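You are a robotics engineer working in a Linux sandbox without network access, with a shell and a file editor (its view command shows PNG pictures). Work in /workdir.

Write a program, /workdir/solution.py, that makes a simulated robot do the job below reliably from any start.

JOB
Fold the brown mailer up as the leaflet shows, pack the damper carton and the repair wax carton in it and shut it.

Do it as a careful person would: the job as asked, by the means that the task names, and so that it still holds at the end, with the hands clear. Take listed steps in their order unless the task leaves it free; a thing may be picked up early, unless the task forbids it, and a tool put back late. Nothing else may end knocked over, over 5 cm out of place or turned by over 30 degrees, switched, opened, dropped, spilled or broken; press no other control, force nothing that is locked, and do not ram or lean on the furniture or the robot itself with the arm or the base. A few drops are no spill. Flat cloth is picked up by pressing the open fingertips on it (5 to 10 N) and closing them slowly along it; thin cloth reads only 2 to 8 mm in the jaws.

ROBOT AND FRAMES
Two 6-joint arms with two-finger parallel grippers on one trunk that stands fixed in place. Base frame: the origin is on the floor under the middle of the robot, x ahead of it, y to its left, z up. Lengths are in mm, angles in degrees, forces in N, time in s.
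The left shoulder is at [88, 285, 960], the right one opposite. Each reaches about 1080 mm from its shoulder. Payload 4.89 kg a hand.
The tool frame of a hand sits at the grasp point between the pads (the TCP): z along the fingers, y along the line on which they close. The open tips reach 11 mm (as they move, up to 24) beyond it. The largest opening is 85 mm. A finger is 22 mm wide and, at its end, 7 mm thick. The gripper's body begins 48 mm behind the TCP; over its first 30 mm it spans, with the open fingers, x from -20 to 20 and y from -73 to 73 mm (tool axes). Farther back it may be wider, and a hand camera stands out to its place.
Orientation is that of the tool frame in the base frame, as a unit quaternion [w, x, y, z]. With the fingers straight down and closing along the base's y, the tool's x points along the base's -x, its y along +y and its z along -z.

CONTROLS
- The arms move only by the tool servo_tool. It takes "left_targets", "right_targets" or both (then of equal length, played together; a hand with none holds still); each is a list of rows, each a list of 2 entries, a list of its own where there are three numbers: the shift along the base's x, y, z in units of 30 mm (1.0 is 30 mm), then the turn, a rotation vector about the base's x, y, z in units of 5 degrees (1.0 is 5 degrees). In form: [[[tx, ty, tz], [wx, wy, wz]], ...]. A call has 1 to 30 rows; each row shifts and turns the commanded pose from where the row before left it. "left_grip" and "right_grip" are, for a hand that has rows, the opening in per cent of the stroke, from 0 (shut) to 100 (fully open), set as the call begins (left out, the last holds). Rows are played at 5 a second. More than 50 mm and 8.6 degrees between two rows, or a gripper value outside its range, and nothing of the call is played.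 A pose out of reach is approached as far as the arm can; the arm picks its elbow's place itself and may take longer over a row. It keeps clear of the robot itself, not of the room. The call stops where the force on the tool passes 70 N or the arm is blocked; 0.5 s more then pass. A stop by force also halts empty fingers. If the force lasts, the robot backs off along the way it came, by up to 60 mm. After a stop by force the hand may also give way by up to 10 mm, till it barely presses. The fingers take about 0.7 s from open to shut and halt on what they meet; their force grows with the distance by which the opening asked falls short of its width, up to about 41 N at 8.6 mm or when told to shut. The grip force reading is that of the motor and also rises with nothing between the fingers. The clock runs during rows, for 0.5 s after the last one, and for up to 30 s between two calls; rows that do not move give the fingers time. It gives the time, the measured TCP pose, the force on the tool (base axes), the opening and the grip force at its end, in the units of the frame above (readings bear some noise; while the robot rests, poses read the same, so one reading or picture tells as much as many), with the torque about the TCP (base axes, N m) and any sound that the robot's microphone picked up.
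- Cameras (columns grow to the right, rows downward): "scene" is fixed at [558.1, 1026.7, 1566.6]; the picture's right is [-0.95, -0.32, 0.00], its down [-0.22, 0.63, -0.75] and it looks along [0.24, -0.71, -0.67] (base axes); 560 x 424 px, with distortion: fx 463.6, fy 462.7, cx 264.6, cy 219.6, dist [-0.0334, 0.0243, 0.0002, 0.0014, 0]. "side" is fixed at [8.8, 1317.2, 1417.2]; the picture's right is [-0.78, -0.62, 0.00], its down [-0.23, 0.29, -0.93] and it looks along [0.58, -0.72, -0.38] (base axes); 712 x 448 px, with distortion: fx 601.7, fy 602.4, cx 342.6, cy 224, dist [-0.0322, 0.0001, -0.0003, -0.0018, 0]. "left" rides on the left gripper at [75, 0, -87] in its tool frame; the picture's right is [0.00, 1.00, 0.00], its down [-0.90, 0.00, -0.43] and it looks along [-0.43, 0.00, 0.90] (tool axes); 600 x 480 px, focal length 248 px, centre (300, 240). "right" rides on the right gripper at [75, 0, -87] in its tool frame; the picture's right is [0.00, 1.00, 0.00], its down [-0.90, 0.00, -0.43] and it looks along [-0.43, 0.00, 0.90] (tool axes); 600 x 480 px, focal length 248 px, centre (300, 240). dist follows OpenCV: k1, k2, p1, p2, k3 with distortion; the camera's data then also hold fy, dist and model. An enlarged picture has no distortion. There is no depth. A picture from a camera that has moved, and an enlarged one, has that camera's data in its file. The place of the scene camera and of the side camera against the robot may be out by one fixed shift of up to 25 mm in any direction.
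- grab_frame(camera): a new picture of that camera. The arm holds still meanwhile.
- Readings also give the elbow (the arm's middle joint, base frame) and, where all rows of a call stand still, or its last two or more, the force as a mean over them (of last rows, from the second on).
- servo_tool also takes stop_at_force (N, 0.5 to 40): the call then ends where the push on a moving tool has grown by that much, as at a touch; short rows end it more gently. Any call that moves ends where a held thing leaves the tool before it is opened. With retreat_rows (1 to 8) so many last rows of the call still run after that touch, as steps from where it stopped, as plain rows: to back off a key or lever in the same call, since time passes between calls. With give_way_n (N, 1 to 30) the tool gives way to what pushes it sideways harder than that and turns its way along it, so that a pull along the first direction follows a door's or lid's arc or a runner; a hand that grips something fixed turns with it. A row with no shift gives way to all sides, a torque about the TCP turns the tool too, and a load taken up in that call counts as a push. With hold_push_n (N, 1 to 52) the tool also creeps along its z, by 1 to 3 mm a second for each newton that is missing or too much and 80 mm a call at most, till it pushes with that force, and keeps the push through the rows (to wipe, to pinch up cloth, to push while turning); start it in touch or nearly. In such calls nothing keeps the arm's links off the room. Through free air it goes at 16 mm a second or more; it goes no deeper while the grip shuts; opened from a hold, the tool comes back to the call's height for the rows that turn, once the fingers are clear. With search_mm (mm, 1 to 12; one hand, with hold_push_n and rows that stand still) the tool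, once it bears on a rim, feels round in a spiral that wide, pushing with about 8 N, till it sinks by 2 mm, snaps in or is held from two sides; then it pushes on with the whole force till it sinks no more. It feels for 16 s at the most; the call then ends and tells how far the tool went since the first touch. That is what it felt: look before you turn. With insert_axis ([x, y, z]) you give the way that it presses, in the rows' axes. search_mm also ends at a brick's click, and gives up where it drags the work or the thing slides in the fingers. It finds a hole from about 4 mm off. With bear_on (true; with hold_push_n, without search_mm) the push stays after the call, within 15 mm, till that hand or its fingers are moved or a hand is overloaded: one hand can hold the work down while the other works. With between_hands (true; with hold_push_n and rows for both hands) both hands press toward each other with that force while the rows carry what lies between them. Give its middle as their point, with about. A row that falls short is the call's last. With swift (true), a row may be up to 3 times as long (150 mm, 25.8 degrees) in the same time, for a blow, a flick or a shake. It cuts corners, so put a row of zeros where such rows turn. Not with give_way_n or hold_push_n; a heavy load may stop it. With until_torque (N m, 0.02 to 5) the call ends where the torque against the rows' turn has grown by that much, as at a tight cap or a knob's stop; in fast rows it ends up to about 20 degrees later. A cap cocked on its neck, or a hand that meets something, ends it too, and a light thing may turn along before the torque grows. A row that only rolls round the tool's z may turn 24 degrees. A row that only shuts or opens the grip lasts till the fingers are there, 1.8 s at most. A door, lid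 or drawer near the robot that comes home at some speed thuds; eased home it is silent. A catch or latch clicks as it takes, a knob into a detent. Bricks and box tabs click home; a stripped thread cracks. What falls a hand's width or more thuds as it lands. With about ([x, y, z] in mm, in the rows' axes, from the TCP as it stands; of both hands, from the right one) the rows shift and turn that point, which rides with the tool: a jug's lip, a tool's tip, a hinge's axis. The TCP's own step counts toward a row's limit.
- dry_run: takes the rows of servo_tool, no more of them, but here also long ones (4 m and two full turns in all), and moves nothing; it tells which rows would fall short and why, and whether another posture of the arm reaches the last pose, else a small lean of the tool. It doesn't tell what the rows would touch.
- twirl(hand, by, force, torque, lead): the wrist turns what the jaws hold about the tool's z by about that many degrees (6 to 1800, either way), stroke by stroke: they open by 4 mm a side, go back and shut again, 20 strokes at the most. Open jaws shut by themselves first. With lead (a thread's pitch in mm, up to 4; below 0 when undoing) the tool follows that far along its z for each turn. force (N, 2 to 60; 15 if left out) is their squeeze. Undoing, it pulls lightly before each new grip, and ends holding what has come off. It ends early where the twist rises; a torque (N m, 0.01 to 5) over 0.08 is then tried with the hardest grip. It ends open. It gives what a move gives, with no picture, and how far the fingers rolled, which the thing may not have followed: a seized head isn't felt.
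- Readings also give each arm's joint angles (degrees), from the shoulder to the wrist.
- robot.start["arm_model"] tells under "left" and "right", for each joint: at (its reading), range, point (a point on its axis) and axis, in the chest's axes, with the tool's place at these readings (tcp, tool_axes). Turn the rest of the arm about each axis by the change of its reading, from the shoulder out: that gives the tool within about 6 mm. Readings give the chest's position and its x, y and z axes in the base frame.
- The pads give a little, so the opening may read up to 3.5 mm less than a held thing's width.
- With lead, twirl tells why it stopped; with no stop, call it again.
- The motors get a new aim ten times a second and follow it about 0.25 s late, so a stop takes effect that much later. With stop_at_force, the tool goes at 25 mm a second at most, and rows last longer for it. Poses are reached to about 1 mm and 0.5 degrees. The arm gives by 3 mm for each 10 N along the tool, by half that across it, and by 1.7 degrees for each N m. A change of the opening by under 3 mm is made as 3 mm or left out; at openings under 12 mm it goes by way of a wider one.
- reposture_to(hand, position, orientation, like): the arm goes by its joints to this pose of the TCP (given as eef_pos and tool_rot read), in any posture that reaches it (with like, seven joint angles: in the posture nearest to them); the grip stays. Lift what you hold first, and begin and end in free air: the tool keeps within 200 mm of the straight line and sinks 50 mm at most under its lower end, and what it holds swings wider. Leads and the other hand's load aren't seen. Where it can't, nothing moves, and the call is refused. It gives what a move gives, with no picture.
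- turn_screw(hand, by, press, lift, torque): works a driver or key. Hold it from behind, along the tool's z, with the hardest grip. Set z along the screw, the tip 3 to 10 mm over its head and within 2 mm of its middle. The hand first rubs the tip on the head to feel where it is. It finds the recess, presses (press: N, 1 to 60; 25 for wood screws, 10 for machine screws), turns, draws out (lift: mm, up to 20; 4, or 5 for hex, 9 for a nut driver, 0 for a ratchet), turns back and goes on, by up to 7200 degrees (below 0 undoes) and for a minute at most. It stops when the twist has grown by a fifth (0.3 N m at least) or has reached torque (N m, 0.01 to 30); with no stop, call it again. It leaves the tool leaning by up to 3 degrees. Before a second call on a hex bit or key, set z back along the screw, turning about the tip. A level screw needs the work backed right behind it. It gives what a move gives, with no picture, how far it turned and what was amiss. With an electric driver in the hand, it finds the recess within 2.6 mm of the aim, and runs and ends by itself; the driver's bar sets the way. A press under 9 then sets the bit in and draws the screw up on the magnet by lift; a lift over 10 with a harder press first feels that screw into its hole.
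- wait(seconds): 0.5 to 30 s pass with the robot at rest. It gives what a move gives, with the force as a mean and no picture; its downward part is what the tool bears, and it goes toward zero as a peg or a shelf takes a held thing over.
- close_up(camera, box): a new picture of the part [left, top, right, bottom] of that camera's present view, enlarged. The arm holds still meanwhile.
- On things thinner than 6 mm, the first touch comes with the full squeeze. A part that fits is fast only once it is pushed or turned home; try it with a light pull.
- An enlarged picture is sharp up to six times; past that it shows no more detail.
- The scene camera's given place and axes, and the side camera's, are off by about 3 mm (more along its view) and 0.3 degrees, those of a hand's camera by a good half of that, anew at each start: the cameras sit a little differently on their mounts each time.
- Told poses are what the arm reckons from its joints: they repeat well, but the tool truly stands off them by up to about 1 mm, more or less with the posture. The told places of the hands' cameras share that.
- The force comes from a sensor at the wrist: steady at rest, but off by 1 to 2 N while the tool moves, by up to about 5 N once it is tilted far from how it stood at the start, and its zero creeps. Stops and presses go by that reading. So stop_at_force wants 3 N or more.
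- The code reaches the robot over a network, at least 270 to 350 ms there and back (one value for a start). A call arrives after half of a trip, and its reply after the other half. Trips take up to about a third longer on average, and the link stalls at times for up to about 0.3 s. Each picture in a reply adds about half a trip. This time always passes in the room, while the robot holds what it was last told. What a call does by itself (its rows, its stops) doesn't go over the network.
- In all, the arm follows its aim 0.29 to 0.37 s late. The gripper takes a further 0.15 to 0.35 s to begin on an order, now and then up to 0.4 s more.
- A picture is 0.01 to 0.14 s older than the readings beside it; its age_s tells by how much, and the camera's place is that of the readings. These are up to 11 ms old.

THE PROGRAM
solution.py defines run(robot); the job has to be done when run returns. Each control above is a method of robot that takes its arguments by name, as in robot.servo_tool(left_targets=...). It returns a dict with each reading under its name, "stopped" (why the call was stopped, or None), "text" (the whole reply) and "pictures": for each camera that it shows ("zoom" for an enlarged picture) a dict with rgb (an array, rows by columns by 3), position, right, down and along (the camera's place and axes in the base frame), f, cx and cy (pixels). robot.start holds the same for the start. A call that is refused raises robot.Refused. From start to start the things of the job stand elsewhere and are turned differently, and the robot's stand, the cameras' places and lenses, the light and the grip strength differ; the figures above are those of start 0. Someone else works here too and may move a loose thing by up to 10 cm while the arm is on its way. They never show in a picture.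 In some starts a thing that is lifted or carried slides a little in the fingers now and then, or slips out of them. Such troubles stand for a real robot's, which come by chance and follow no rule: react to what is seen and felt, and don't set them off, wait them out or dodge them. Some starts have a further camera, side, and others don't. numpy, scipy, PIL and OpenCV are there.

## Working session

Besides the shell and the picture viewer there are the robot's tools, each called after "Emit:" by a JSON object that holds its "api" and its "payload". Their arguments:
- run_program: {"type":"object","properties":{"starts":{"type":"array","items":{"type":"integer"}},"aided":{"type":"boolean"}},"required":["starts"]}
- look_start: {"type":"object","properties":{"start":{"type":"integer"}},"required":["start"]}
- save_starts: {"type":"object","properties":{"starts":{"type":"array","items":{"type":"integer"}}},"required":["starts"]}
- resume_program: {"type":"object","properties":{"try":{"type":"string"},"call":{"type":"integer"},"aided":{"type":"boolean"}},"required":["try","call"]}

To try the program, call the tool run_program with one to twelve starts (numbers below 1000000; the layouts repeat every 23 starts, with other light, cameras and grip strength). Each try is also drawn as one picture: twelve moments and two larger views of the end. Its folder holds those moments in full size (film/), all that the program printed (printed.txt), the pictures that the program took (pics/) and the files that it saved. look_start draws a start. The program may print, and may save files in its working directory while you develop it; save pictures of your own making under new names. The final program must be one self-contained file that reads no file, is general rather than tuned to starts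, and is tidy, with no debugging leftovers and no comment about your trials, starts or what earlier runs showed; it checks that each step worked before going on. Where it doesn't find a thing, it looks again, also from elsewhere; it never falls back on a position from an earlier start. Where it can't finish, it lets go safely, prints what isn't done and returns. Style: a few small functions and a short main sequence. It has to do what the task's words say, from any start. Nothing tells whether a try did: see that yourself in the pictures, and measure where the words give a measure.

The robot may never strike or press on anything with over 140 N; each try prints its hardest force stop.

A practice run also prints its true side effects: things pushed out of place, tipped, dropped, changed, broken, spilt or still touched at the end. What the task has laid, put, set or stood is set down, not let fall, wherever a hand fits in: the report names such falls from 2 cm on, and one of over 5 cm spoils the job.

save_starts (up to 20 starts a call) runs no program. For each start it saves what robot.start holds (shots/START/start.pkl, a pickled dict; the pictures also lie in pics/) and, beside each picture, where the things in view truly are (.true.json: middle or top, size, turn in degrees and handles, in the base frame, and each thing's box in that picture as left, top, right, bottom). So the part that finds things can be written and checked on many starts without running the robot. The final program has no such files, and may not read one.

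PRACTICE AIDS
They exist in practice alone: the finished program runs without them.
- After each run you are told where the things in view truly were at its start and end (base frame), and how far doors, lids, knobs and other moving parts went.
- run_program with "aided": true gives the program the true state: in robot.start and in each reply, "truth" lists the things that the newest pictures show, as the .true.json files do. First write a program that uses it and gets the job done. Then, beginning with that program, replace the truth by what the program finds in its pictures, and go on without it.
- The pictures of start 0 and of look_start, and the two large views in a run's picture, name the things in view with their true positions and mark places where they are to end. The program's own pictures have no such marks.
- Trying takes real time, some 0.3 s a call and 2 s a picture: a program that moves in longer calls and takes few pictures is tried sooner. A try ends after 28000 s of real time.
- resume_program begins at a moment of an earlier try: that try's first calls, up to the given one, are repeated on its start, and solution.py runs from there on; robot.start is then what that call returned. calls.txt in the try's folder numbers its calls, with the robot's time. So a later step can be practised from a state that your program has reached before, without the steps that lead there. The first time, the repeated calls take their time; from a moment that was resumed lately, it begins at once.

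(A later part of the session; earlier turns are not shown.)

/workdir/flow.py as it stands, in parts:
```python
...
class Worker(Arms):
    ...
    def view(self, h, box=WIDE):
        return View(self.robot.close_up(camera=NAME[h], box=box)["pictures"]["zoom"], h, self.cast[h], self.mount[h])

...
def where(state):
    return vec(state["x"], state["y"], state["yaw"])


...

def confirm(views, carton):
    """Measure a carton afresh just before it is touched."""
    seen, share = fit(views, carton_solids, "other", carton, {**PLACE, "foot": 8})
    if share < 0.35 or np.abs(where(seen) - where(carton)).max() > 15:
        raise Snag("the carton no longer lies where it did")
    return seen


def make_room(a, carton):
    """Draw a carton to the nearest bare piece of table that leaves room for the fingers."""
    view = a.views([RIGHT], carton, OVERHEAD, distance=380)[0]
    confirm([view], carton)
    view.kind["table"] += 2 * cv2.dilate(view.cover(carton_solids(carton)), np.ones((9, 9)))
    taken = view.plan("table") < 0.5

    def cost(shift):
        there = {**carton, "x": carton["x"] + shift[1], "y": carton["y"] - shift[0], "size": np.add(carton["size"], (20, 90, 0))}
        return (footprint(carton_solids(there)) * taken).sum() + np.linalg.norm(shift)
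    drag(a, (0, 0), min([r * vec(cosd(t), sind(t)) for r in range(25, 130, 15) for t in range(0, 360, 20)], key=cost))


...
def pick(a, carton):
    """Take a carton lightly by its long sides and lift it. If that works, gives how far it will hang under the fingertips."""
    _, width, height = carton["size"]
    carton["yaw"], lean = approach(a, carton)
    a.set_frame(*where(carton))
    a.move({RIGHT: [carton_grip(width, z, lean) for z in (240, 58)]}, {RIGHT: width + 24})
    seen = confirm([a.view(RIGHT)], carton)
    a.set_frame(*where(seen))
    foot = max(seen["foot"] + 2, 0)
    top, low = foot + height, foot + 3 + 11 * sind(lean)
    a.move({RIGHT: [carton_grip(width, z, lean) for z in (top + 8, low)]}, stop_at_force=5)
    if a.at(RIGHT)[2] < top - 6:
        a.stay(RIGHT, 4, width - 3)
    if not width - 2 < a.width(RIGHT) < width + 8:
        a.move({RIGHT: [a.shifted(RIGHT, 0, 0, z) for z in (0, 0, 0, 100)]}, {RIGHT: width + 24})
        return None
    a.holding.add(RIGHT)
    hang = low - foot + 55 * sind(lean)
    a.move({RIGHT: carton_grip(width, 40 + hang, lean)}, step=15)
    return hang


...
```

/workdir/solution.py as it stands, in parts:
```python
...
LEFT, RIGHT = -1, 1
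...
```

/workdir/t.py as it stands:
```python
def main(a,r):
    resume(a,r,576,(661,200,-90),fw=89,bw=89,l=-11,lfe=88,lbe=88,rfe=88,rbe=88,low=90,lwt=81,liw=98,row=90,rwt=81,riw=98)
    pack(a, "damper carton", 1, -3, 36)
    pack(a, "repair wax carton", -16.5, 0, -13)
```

```bash
cd /workdir && cat sight.py; cat dev.py; cat mk.sh; cat sum.py
```

```text
# The shape of things. A state is a dict of x, y, yaw and, for the mailer, the angle of each crease.
def band(half, length, end=None):
    return [(-half, 0), (half, 0), (end or half, length), (-(end or half), length)]


EAR = [(2.5, 0), (2.5, 49), (6, 52), (44.5, 52), (58.5, 27), (60.5, 0)]
WING = [(2, 0), (4, 10), (7.5, 18), (14, 27), (23, 36), (35, 45), (48, 53), (83, 53), (102, 0)]
FLAP = [(-77, 0), (77, 0), (77, 38), (72, 50), (58, 56.5), (-58, 56.5), (-72, 50), (-77, 38)]
# name: parent, a point of the crease on the parent, the way it leaves the parent, outline (along the crease, away from it)
PANELS = {"floor": ("table", (0, -56.5), 0, band(93, 113)), "front": ("floor", (0, 0), 180, band(90, 62)),
          "back": ("floor", (0, 113), 0, band(90, 63.3)), "lid": ("back", (0, 63.3), 0, band(82, 108.5)),
          "flap": ("lid", (0, 108.5), 0, FLAP)}
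for side in NAME:
    PANELS.update({
        ("front ear", side): ("front", (-side * 90, 0), side * 90, [(side * a, b) for a, b in EAR]),
        ("back ear", side): ("back", (side * 90, 0), -side * 90, [(-side * a, b) for a, b in EAR]),
        ("wing", side): ("lid", (side * 82, 0), -side * 90, [(-side * a, b) for a, b in WING]),
        ("outer", side): ("floor", (side * 93, 56.5), -side * 90, band(57.5, 63)),
        ("top", side): (("outer", side), (0, 63), 0, band(53.5, 6.4)),
        ("inner", side): (("top", side), (0, 6.4), 0, band(53.5, 60, 51)),
        ("front tab", side): (("inner", side), (side * 30, 60), 0, band(11, 3)),
        ("back tab", side): (("inner", side), (-side * 30, 60), 0, band(11, 3))})
CARTONS = {"damper carton": ("blue", (95, 48, 19)), "repair wax carton": ("red", (105, 36, 17))}
PLACE = {"x": 20, "y": 20, "yaw": 6}


def placing(point, yaw, fold=0):
    c, s, cf, sf = cosd(yaw), sind(yaw), cosd(fold), sind(fold)
    return np.array([[c, -s * cf, s * sf, point[0]], [s, c * cf, -c * sf, point[1]], [0, sf, cf, point[2]], [0, 0, 0, 1]])


def slab(frame, outline, thickness):
    return np.array([(a, b, z * thickness, 1) for a, b in outline for z in (-0.5, 0.5)]) @ frame[:3].T


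def mailer_solids(state):
    frames = {"table": placing((state["x"], state["y"], TABLE_Z + CARD / 2), state["yaw"])}
    for name, (parent, point, way, _) in PANELS.items():
        frames[name] = frames[parent] @ placing((*point, 0), way, state.get(name, 0))
    return [slab(frames[name], panel[3], CARD) for name, panel in PANELS.items()]


def carton_solids(state):
    length, width, height = state["size"]
    frame = placing((state["x"], state["y"], TABLE_Z + state["foot"] + height / 2), state["yaw"])
    return [slab(frame, [(a, b - width / 2) for a, b in band(length / 2, width)], height)]


CELL = 4.0
GRID = np.dstack(np.meshgrid(np.arange(350, 1300, CELL), np.arange(-700, 800, CELL)))


def footprint(solids):
    return fill([(s[:, :2] - GRID[0, 0]) / CELL for s in solids], GRID.shape[:2])


def colour_cast(picture):
    """The camera's tint, read off the black body of its own gripper."""
    return np.log(picture["rgb"][430:470, 240:360].mean((0, 1)) + 4.0)


class View:
    """A hand camera's picture, sorted into kinds of colour: 1 is of that kind, -1 is not, 0 is not known."""

    def __init__(self, picture, hand, cast, mount):
        self.hand, self.mount, self.position = hand, mount, np.array(picture["position"])
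        self.axes = np.array([picture[k] for k in ("right", "down", "along")])
        self.f, self.centre = picture["f"], vec(picture["cx"], picture["cy"]) - 0.5
        rgb = cv2.GaussianBlur(picture["rgb"].astype(np.float32), (0, 0), 0.8)
        r, g, b = np.moveaxis(np.log(rgb + 4) - cast + cast.mean(), 2, 0)
        warm, red = r - b, r + b - 2 * g
        self.hue = np.dstack([warm, red]).astype(np.float32)
        card, table = (warm > 0.17) & (red < 0.15), (warm < -0.2) & (warm > -0.56)
        light = rgb.max(2) / np.percentile(rgb.max(2), 65)
        known = light > np.where(np.hypot(warm, red) < 0.25, 0.55, 0.2)
        inks = {k: cv2.morphologyEx(cv2.medianBlur(np.uint8(v & known), 3), cv2.MORPH_CLOSE, np.ones((9, 9)))
                for k, v in (("red", red > 0.28), ("blue", warm < -0.56))}
        other = cv2.medianBlur(np.uint8(~card & ~table), 5) | inks["red"] | inks["blue"]
        self.kind = {k: np.float32(np.where(v, 1, -1) * known) for k, v in (("card", card), ("table", table), ("other", other))}
        self.kind.update({k: self.kind["other"] + 2 * ink for k, ink in inks.items()})

    def project(self, points, state=()):
        """Pixels of these points; a state may hold further errors of the camera's mount."""
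        off = self.mount + [state[self.hand, k] if (self.hand, k) in state else 0 for k in range(6)]
        q = (points - self.position) @ self.axes.T
        q = q + off[:3] + np.cross(np.radians(off[3:]), q)
        return self.centre + self.f * q[..., :2] / np.maximum(q[..., 2:], 1)

    def cover(self, solids, state=()):
        return fill([self.project(s, state) for s in solids], self.hue.shape[:2])

    def plan(self, kind, height=0):
        """A kind of colour as it lies on a level plane, over the cells of GRID."""
        return sample(self.kind[kind], self.project(np.dstack([GRID, np.full(GRID.shape[:2], TABLE_Z + height)])))


def fill(polygons, shape):
    mask = np.zeros(shape, np.float32)
    for p in polygons:
        cv2.fillConvexPoly(mask, cv2.convexHull(np.int32(np.clip(p, -5000, 5000) * 16)), 1, shift=4)
    return mask


def sample(image, pixels):
    return cv2.remap(image, pixels.astype(np.float32), None, cv2.INTER_LINEAR)


def outline(view, solids, state, gap):
    """Points on the thing's outline in a view: corners i and j, the share t between them, the outward normal."""
    found, first = [], 0
    for solid in solids:
        p = view.project(solid, state)
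        hull = cv2.convexHull(np.float32(p), returnPoints=False)[:, 0]
        for i, j in zip(hull, np.roll(hull, -1)):
            d = p[j] - p[i]
            n = min(int(np.linalg.norm(d) / gap), 200)
            normal = vec(d[1], -d[0]) / (np.linalg.norm(d) + 1e-9)
            found += [(first + i, first + j, t, *normal, *(p[i] + t * d)) for t in (np.arange(n) + 0.5) / max(n, 1)]
        first += len(p)
    found = np.array(found).reshape(-1, 7)
    beyond = found[:, None, 5:] + found[:, None, 3:5] * vec(2.5, 5)[:, None]
    found = found[sample(view.cover(solids, state), beyond).max(1) < 0.5]
    return found[:, 0].astype(int), found[:, 1].astype(int), found[:, 2:3], found[:, 3:5], found[:, 5:]


def edges(view, kind, points, normals, reach):
    """How far along each normal the kind of colour ends (nan where it doesn't), and whether that can be seen."""
    along = np.arange(-reach - 4, reach + 5.0)
    pixels = points[:, None] + normals[:, None] * along[:, None]
    sort, hue = sample(view.kind[kind], pixels), sample(view.hue, pixels)
    step = np.linalg.norm(hue[:, 2:-6] + hue[:, 3:-5] - hue[:, 5:-3] - hue[:, 6:-2], axis=2)
    ends = (sort[:, :-8] + sort[:, 1:-7] > 0.9) & (sort[:, 7:-1] + sort[:, 8:] < -0.9)
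    best = np.argmax(step * ends / (1 + (along[4:-4] / reach) ** 2), axis=1)
    rows, k = np.arange(len(best)), np.clip(best, 1, 2 * reach - 1)
    a, b, c = step[rows, k - 1], step[rows, k], step[rows, k + 1]
    offset = k - reach + np.clip((c - a) / 2 / np.maximum(2 * b - a - c, 1e-3), -1, 1)
    return np.where(ends[rows, best], offset, np.nan), np.abs(sort[:, [reach, -reach - 1]]).min(1) > 0.5


def fit(views, solids, kind, state, spread):
    """Adjust the entries named in spread till the outline lies on the edges; also gives the share of it that does."""
    state, guess, names = dict(state), state, list(spread)
    weight = 1 / np.array([spread[k] for k in names] + [1.0])
    for reach in (12, 12, 8, 5, 3, 3, 2):
        nudged = [state] + [{**state, k: state.get(k, 0) + 0.2} for k in names]
        shapes = [solids(s) for s in nudged]
        A, b, hits = [np.diag(weight)], [np.array([guess.get(k, 0) - state.get(k, 0) for k in names] + [0]) * weight], []
        for view in views:
            scale = view.f / np.linalg.norm(shapes[0][0].mean(0) - view.position)
            i, j, t, normals, points = outline(view, shapes[0], state, 3 * scale)
            offset, seen = edges(view, kind, points, normals, int(reach * scale) + 2)
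            corners = np.array([view.project(np.vstack(shape), s) for shape, s in zip(shapes, nudged)])
            moves = (corners[1:] - corners[0]) / 0.2 / scale
            slopes = np.c_[((moves[:, i] * (1 - t) + moves[:, j] * t) * normals).sum(2).T, np.ones(len(t))]
            miss = np.nan_to_num(offset / scale, nan=1e6)
            w = 0.7 / np.sqrt(1 + (3 * miss / reach) ** 2) * (miss < 1e6)
            A, b = A + [slopes * w[:, None]], b + [miss * w]
            hits += list(np.abs(miss[seen]) < 2)
        change = np.linalg.lstsq(np.vstack(A), np.concatenate(b), rcond=None)[0]
        state.update({k: state.get(k, 0) + d for k, d in zip(names, change)})
    return state, sum(hits) / (len(hits) + 5)


def table_edge(views, x, y):
    """The x at which the table ends toward the robot, looked for near this x and to both sides of y."""
    line, found = np.array([(x, y + k, TABLE_Z) for k in range(-300, 301, 5)]), []
    for view in views:
        points = view.project(line)
        outward = view.project(line - (1, 0, 0)) - points
        scale = np.linalg.norm(outward, axis=1) + 1e-9
        found += list(x - edges(view, "table", points, outward / scale[:, None], 12)[0] / scale)
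    return np.nanmedian(found) if np.isfinite(found).sum() > 30 else np.nan


def search(views, solids, kind, state, yaws, height=0, within=300):
    """The place and yaw, within so far of the state's place, at which the thing best matches this kind of colour."""
    plans, best = [view.plan(kind, height) for view in views], []
    too_far = np.linalg.norm(GRID - (state["x"], state["y"]), axis=2) > within
    for yaw in yaws:
        score = -1e6 * too_far
        for view, plan in zip(views, plans):
            rays = [s - view.position for s in solids({**state, "yaw": yaw})]
            flat = [view.position[:2] + d[:, :2] * (TABLE_Z + height - view.position[2]) / d[:, 2:] for d in rays]
            mask = fill([(p - (state["x"], state["y"])) / CELL + 80 for p in flat], (161, 161))
            score += cv2.filter2D(plan, -1, mask - 0.85 * cv2.blur(mask, (11, 11)), borderType=cv2.BORDER_CONSTANT)
        best.append((score.max(), *GRID.reshape(-1, 2)[score.argmax()], yaw))
    return {**state, **dict(zip(("x", "y", "yaw"), max(best)[1:]))}


def scan(views, state, crease):
    """The angle of a crease at which the mailer covers most card and least else; in doubt, the one expected."""
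    def score(angle):
        solids = mailer_solids({**state, crease: angle})
        area = sum((v.cover(solids) * v.kind["card"]).sum() * (400 / v.f) ** 2 for v in views)
        return area - min(15 * abs(angle - state.get(crease, 0)), 400)
    return max(np.arange(state.get(crease, 0) + 24, -52 if "ear" in str(crease) else -25, -3), key=score)


def spot_carton(views, name, x, y, within):
    """The carton, if the views show it within so far of x, y."""
    ink, size = CARTONS[name]
    carton = search(views, carton_solids, ink, {"x": x, "y": y, "size": size, "foot": 8}, range(0, 180, 5), 24, within)
    carton, share = fit(views, carton_solids, "other", carton, {**PLACE, "foot": 8})
    inked = np.concatenate([v.kind[ink][v.cover(carton_solids(carton)) > 0] > 1.5 for v in views])
    return carton if share > 0.25 and inked.sum() > 0.25 * len(inked) + 100 else None

# ---- development only
import pickle, sys
class Spy:
    def __init__(s,robot):
        s.r=robot; s.start=robot.start; s.Refused=robot.Refused; s.T={}; s.log=[]; s.n=0; s.tag=''; s.a=None; s.out=open('trace.txt','w'); s.prev={}; s.cur=[]; s.note(robot.start)
    def note(s,r):
        s.cur=[]
        for t in r.get('truth') or []: s.T[t['name'].replace('brown mailer ','')]=t; s.cur.append(t['name'].replace('brown mailer ',''))
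        if 'left_eef_pos' in r: s.rd=r; s.log.append((s.n,s.tag,{k:v for k,v in r.items() if k.startswith(('left_','right_','time'))},dict(s.T)))
    def __getattr__(s,n):
        def f(**k):
            fr=sys._getframe(1)
            while 'self' in fr.f_locals and fr.f_back: fr=fr.f_back
            s.tag=fr.f_code.co_name
            r=getattr(s.r,n)(**k); s.n+=1; s.note(r); msg=''
            if n in('servo_tool','reposture_to'):
                x=[l for l in r['text'].split('\n') if not l.startswith(('time','left_','right_','chest','left joints','right joints')) and l.strip()]
                msg=' | '.join(x)
                msg=re.sub(r'stops so far: [^|]*\|? ?','',msg)
                if 'as much as was asked' in msg or ('hold_push_n' in k and not r['stopped'] and 'sound' not in msg and 'short' not in msg): msg=''
                if r.get('heard') and 'heard' not in msg: msg='heard: '+r['heard']+' '+msg
            s.line(n,k,msg)
            return r
        return f
    def line(s,n,k,msg):
        a=s.a; f=lambda v:','.join('%.0f'%x for x in v).replace('-0','0'); t='%d %s'%(s.n,s.tag[:12])
        if a is not None and n in('servo_tool','reposture_to','wait'):
            keep=a.last; a.last=s.rd
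            for h in NAME:
                F=a.axes.inv().apply(a.last[NAME[h]+'_force'])
                if NAME[h]+'_targets' in k or np.linalg.norm(F)>2.5: t+=' %s(%s)'%(NAME[h][0].upper(),f(a.at(h)))+('w%.0f'%a.width(h) if a.width(h)>1 else '')+('F'+f(F) if np.linalg.norm(F)>1.8 else '')
            a.last=keep
        m=s.T.get('brown mailer'); now={abbr(n):round(x['now']) for n,x in s.T.items() if 'now' in x}
        if m and a is not None: now['M']=f(a.axes.inv().apply(np.array(m['centre'])-a.origin))+'y%.0ft%.0f'%((m['yaw']-a.axes.as_euler('zyx',degrees=True)[0]+180)%360-180,m.get('tilt',0))
        for c in('damper carton','repair wax carton'):
            if c in s.T and a is not None and s.T[c]['centre']!=s.prev.get(c): s.prev[c]=s.T[c]['centre']; t+=' %s:%s y%.0f t%s'%(c[:3],f(a.axes.inv().apply(np.array(s.T[c]['centre'])-a.origin)),s.T[c]['yaw']-a.axes.as_euler('zyx',degrees=True)[0],s.T[c].get('tilt',0))
        t+=' '+' '.join('%s=%s'%kv for kv in now.items() if s.prev.get(kv[0],0)!=kv[1]); s.prev.update(now)
        s.out.write(t+(' !'+msg[:150] if msg else '')+'\n'); s.out.flush()
    def save(s): pickle.dump(s.log,open('log.pkl','wb')); pickle.dump((REC,LOOKS),open('looks.pkl','wb'))
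def true_pose(T):
    c=np.array(T['brown mailer']['centre']); y=T['brown mailer']['yaw']
    a,b=T.get('left outer wall'),T.get('right outer wall')
    if a and b:
        d=np.array(b['pivot'])-a['pivot']; yy=np.degrees(np.arctan2(d[1],d[0])); cc=(np.array(b['pivot'])+a['pivot'])/2
        if abs(yy-y)<.8 and np.linalg.norm((cc-c)[:2])<1.5: y=yy; c=(c+2*cc)/3
    return c[0],c[1],y
FAR={(752,47),(759,68),(787,192),(732,288),(729,207),(769,134),(780,240),(750,272),(776,98)}
def true_edge(T):
    c=T['brown mailer']['centre']; return 625 if any(abs(c[0]-x)+abs(c[1]-y)<4 for x,y in FAR) else 575
def abbr(n): return ''.join(w[0] for w in n.split())
SPY=[]; _run=run; _init=Worker.__init__
def init(self,robot):
    robot.a=None
    if 'left' not in robot.start.get('pictures',{}) or 'right' not in robot.start['pictures']:
        robot.start=dict(robot.start); robot.start['pictures']={n:robot.grab_frame(camera=n)['pictures'][n] for n in('left','right')}
    robot.start.setdefault('arm_model',{'right':{'point':[[60,-420,960]]}})
    _init(self,robot); robot.a=self
def resume(a,r,edge,place,**angles):
    a.edge=edge; a.place=vec(*place); a.room=np.full(GRID.shape[:2],99.); a.views(NAME,dict(x=place[0],y=place[1]),VIEWPOINTS[0])
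    a.mailer={k:v for k,v in true_state(r).items() if k in PLACE or k in('back','lid') or abs(v)>3}; a.mailer.update({k:angles[v] for k,v in SHORT.items() if v in angles}); look(a)
Worker.__init__=init
def run(robot):
    r=Spy(robot); SPY[:]=[r]
    try: main(Worker(r),r) if 'main' in globals() else _run(r)
    finally: r.save()
KEYS={'front wall':'front','back wall':'back','lid':'lid','tuck flap':'flap'}
for _h,_n in NAME.items():
    KEYS.update({_n+' front ear':('front ear',_h),_n+' back ear':('back ear',_h),_n+' lid wing':('wing',_h),_n+' outer wall':('outer',_h),_n+' wall top':('top',_h),_n+' inner wall':('inner',_h)})
SHORT={v:abbr(k) for k,v in KEYS.items()}
def true_state(r):
    st=dict(zip(PLACE,true_pose(r.T))); st.update({KEYS[k]:v['now'] for k,v in r.T.items() if k in KEYS}); return st
REC=[]
_view=Worker.view
def view(self,h,box=WIDE):
    r=self.robot; p=r.close_up(camera=NAME[h],box=box)['pictures']['zoom']; v=View(p,h,self.cast[h],self.mount[h])
    q={k:x for k,x in p.items() if k!='rgb'}; q['png']=cv2.imencode('.png',p['rgb'])[1]
    v.rec=len(REC); REC.append(dict(pic=q,hand=h,cast=self.cast[h],n=r.n,T=dict(r.T),cur=list(r.cur),mount=self.mount[h],mailer=dict(self.mailer or {}))); return v
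Worker.view=view
LOOKS=[]
_locate=locate
def locate(views,state,worked):
    out=_locate(views,state,worked); LOOKS.append(dict(views=[v.rec for v in views],state=dict(state),worked=list(worked),out=(dict(out[0]),out[1]))); return out
def report(a,tag,fix=False):
    r=a.robot
    if 'brown mailer' not in r.T: say(r,r.n,tag,np.round(where(a.mailer),1),{SHORT[k]:round(v) for k,v in a.mailer.items() if k in SHORT}); return
    t=true_state(r); m=a.mailer; e=where(m)-where(t); e[:2]=turn('z',-t['yaw']).apply([e[0],e[1],0])[:2]
    say(r,r.n,tag,'err %.1f,%.1f,%.1f'%tuple(e),'q%.2f'%(LOOKS[-1]['out'][1] if LOOKS else 0),' '.join('%s%.0f'%(SHORT[k],t[k])+('(%+.0f)'%(m.get(k,0)-t[k]) if abs(m.get(k,0)-t[k])>3 else '') for k in SHORT if k in t and (abs(t[k])>3 or abs(m.get(k,0))>3)))
    if fix: m.update({k:v for k,v in t.items() if k in m or k in PLACE}); a.set_frame(*where(t))
def true_carton(r,name):
    t=r.T[name]; c=t['centre']; yaw=t['yaw']
    if vec(cosd(yaw),sind(yaw))@(vec(60,-420)-c[:2])<0: yaw+=180
    return c[0],c[1],yaw,t['size'],c[2]+t['size'][2]/2-TABLE_Z
def angles(r): return {abbr(k):round(v['now']) for k,v in r.T.items() if 'now' in v and abs(v['now'])>2}
def say(r,*x): r.out.write('# '+' '.join(map(str,x))+'\n'); r.out.flush()
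_look=look
def look(a,worked=()):
    try: return _look(a,worked)
    finally: report(a,'look')
_map=map_table
def map_table(a,views):
    _map(a,views); report(a,'survey edge %.1f'%a.edge)
_choose=choose_place
def choose_place(a,*x,**k): _choose(a,*x,**k); say(a.robot,'place',np.round(a.place),'%.0f'%crowding(a,a.place,x[-1]))
_find=find_carton
def find_carton(a,name,spot):
    c=_find(a,name,spot); r=a.robot; t=r.T.get(name)
    say(r,r.n,name[:6],np.round(where(c)),'err %.1f,%.1f,%.1f y%.1f t%s'%(c['x']-t['centre'][0],c['y']-t['centre'][1],c['foot']+c['size'][2]/2+740-t['centre'][2],(c['yaw']-t['yaw']+90)%180-90,t['tilt']) if t else ''); return c
_spot=spot_carton
def spot_carton(views,name,x,y,within):
    c=_spot(views,name,x,y,within); r=SPY[0] if SPY else None
    if r and within<100:
        t=r.T.get(name); say(r,r.n,'inbox',name[:6],None if c is None else (np.round(where(c)),round(c['foot'])),'err %.1f,%.1f,%.1f y%.1f t%s'%(c['x']-t['centre'][0],c['y']-t['centre'][1],c['foot']+c['size'][2]/2+740-t['centre'][2],(c['yaw']-t['yaw']+90)%180-90,t['tilt']) if t and c else '')
    return c
cat core.py sight.py steps.py flow.py dev.py ${1:-t.py} > solution.py
"""brief digest of a run: python3 sum.py 052"""
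import sys,glob,pickle,re,numpy as np
for d in sorted(glob.glob('runs/%s*'%sys.argv[1])):
    tr=open(d+'/trace.txt').read().split('\n'); L=pickle.load(open(d+'/log.pkl','rb')); T=L[-1][3]
    looks=[l for l in tr if re.match(r'# \d+ look err',l)]; q=[float(l.split()[5][1:]) for l in looks]
    err=np.abs([[float(x) for x in l.split()[4].split(',')] for l in looks]).max(0) if looks else 0
    m=T.get('brown mailer'); end=''
    if m:
        c,s=np.cos(np.radians(m['yaw'])),np.sin(np.radians(m['yaw']))
        for k in('damper carton','repair wax carton'):
            e=np.subtract(T[k]['centre'],m['centre']); end+=' %s(%.0f,%.0f,%.0f)t%d'%(k[:3],c*e[0]+s*e[1],c*e[1]-s*e[0],e[2],T[k]['tilt'])
        end+=' '+' '.join('%s%.0f'%(''.join(w[0] for w in k.split()),T[k]['now']) for k in('lid','tuck flap','left lid wing','right lid wing','left wall top','right wall top') if k in T)
    F=max(np.linalg.norm(r[h+'_force']) for _,_,r,_ in L for h in('left','right'))
    print('==',d[5:],'calls',L[-1][0],'looks',len(looks),'qmin %.2f'%min(q+[1]),'err',err,'F%.0f'%F,'clicks',sum(l.count('click') for l in tr),end)
    print(open(d+'/printed.txt').read()[:900],end='')
    for l in tr:
        if '!' in l and not re.search('left the tool|click, click$',l) or ('left the tool' in l and not re.search('withdraw|shut_lid|tuck_side|stand_side|fold_wing|let_go',l)): print('  ',l[:170])
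```

```bash
cd /workdir && python3 - <<'E'
s=open('flow.py').read()
s=s.replace('''def confirm(views, carton):
    """Measure a carton afresh just before it is touched."""''','''def confirm(views, carton, least):
    """Measure a carton afresh just before it is touched."""''')
s=s.replace("if share < 0.35 or np.abs(where(seen) - where(carton)).max() > 15:","if share < least or np.abs(where(seen) - where(carton)).max() > 15:")
s=s.replace("confirm([view], carton)","confirm([view], carton, 0.3)").replace("confirm([a.view(RIGHT)], carton)","confirm([a.view(RIGHT)], carton, 0.5)")
open('flow.py','w').write(s)
E
: > t.py; sh mk.sh; python3 -m py_compile solution.py && echo ok
```

```text
ok
```

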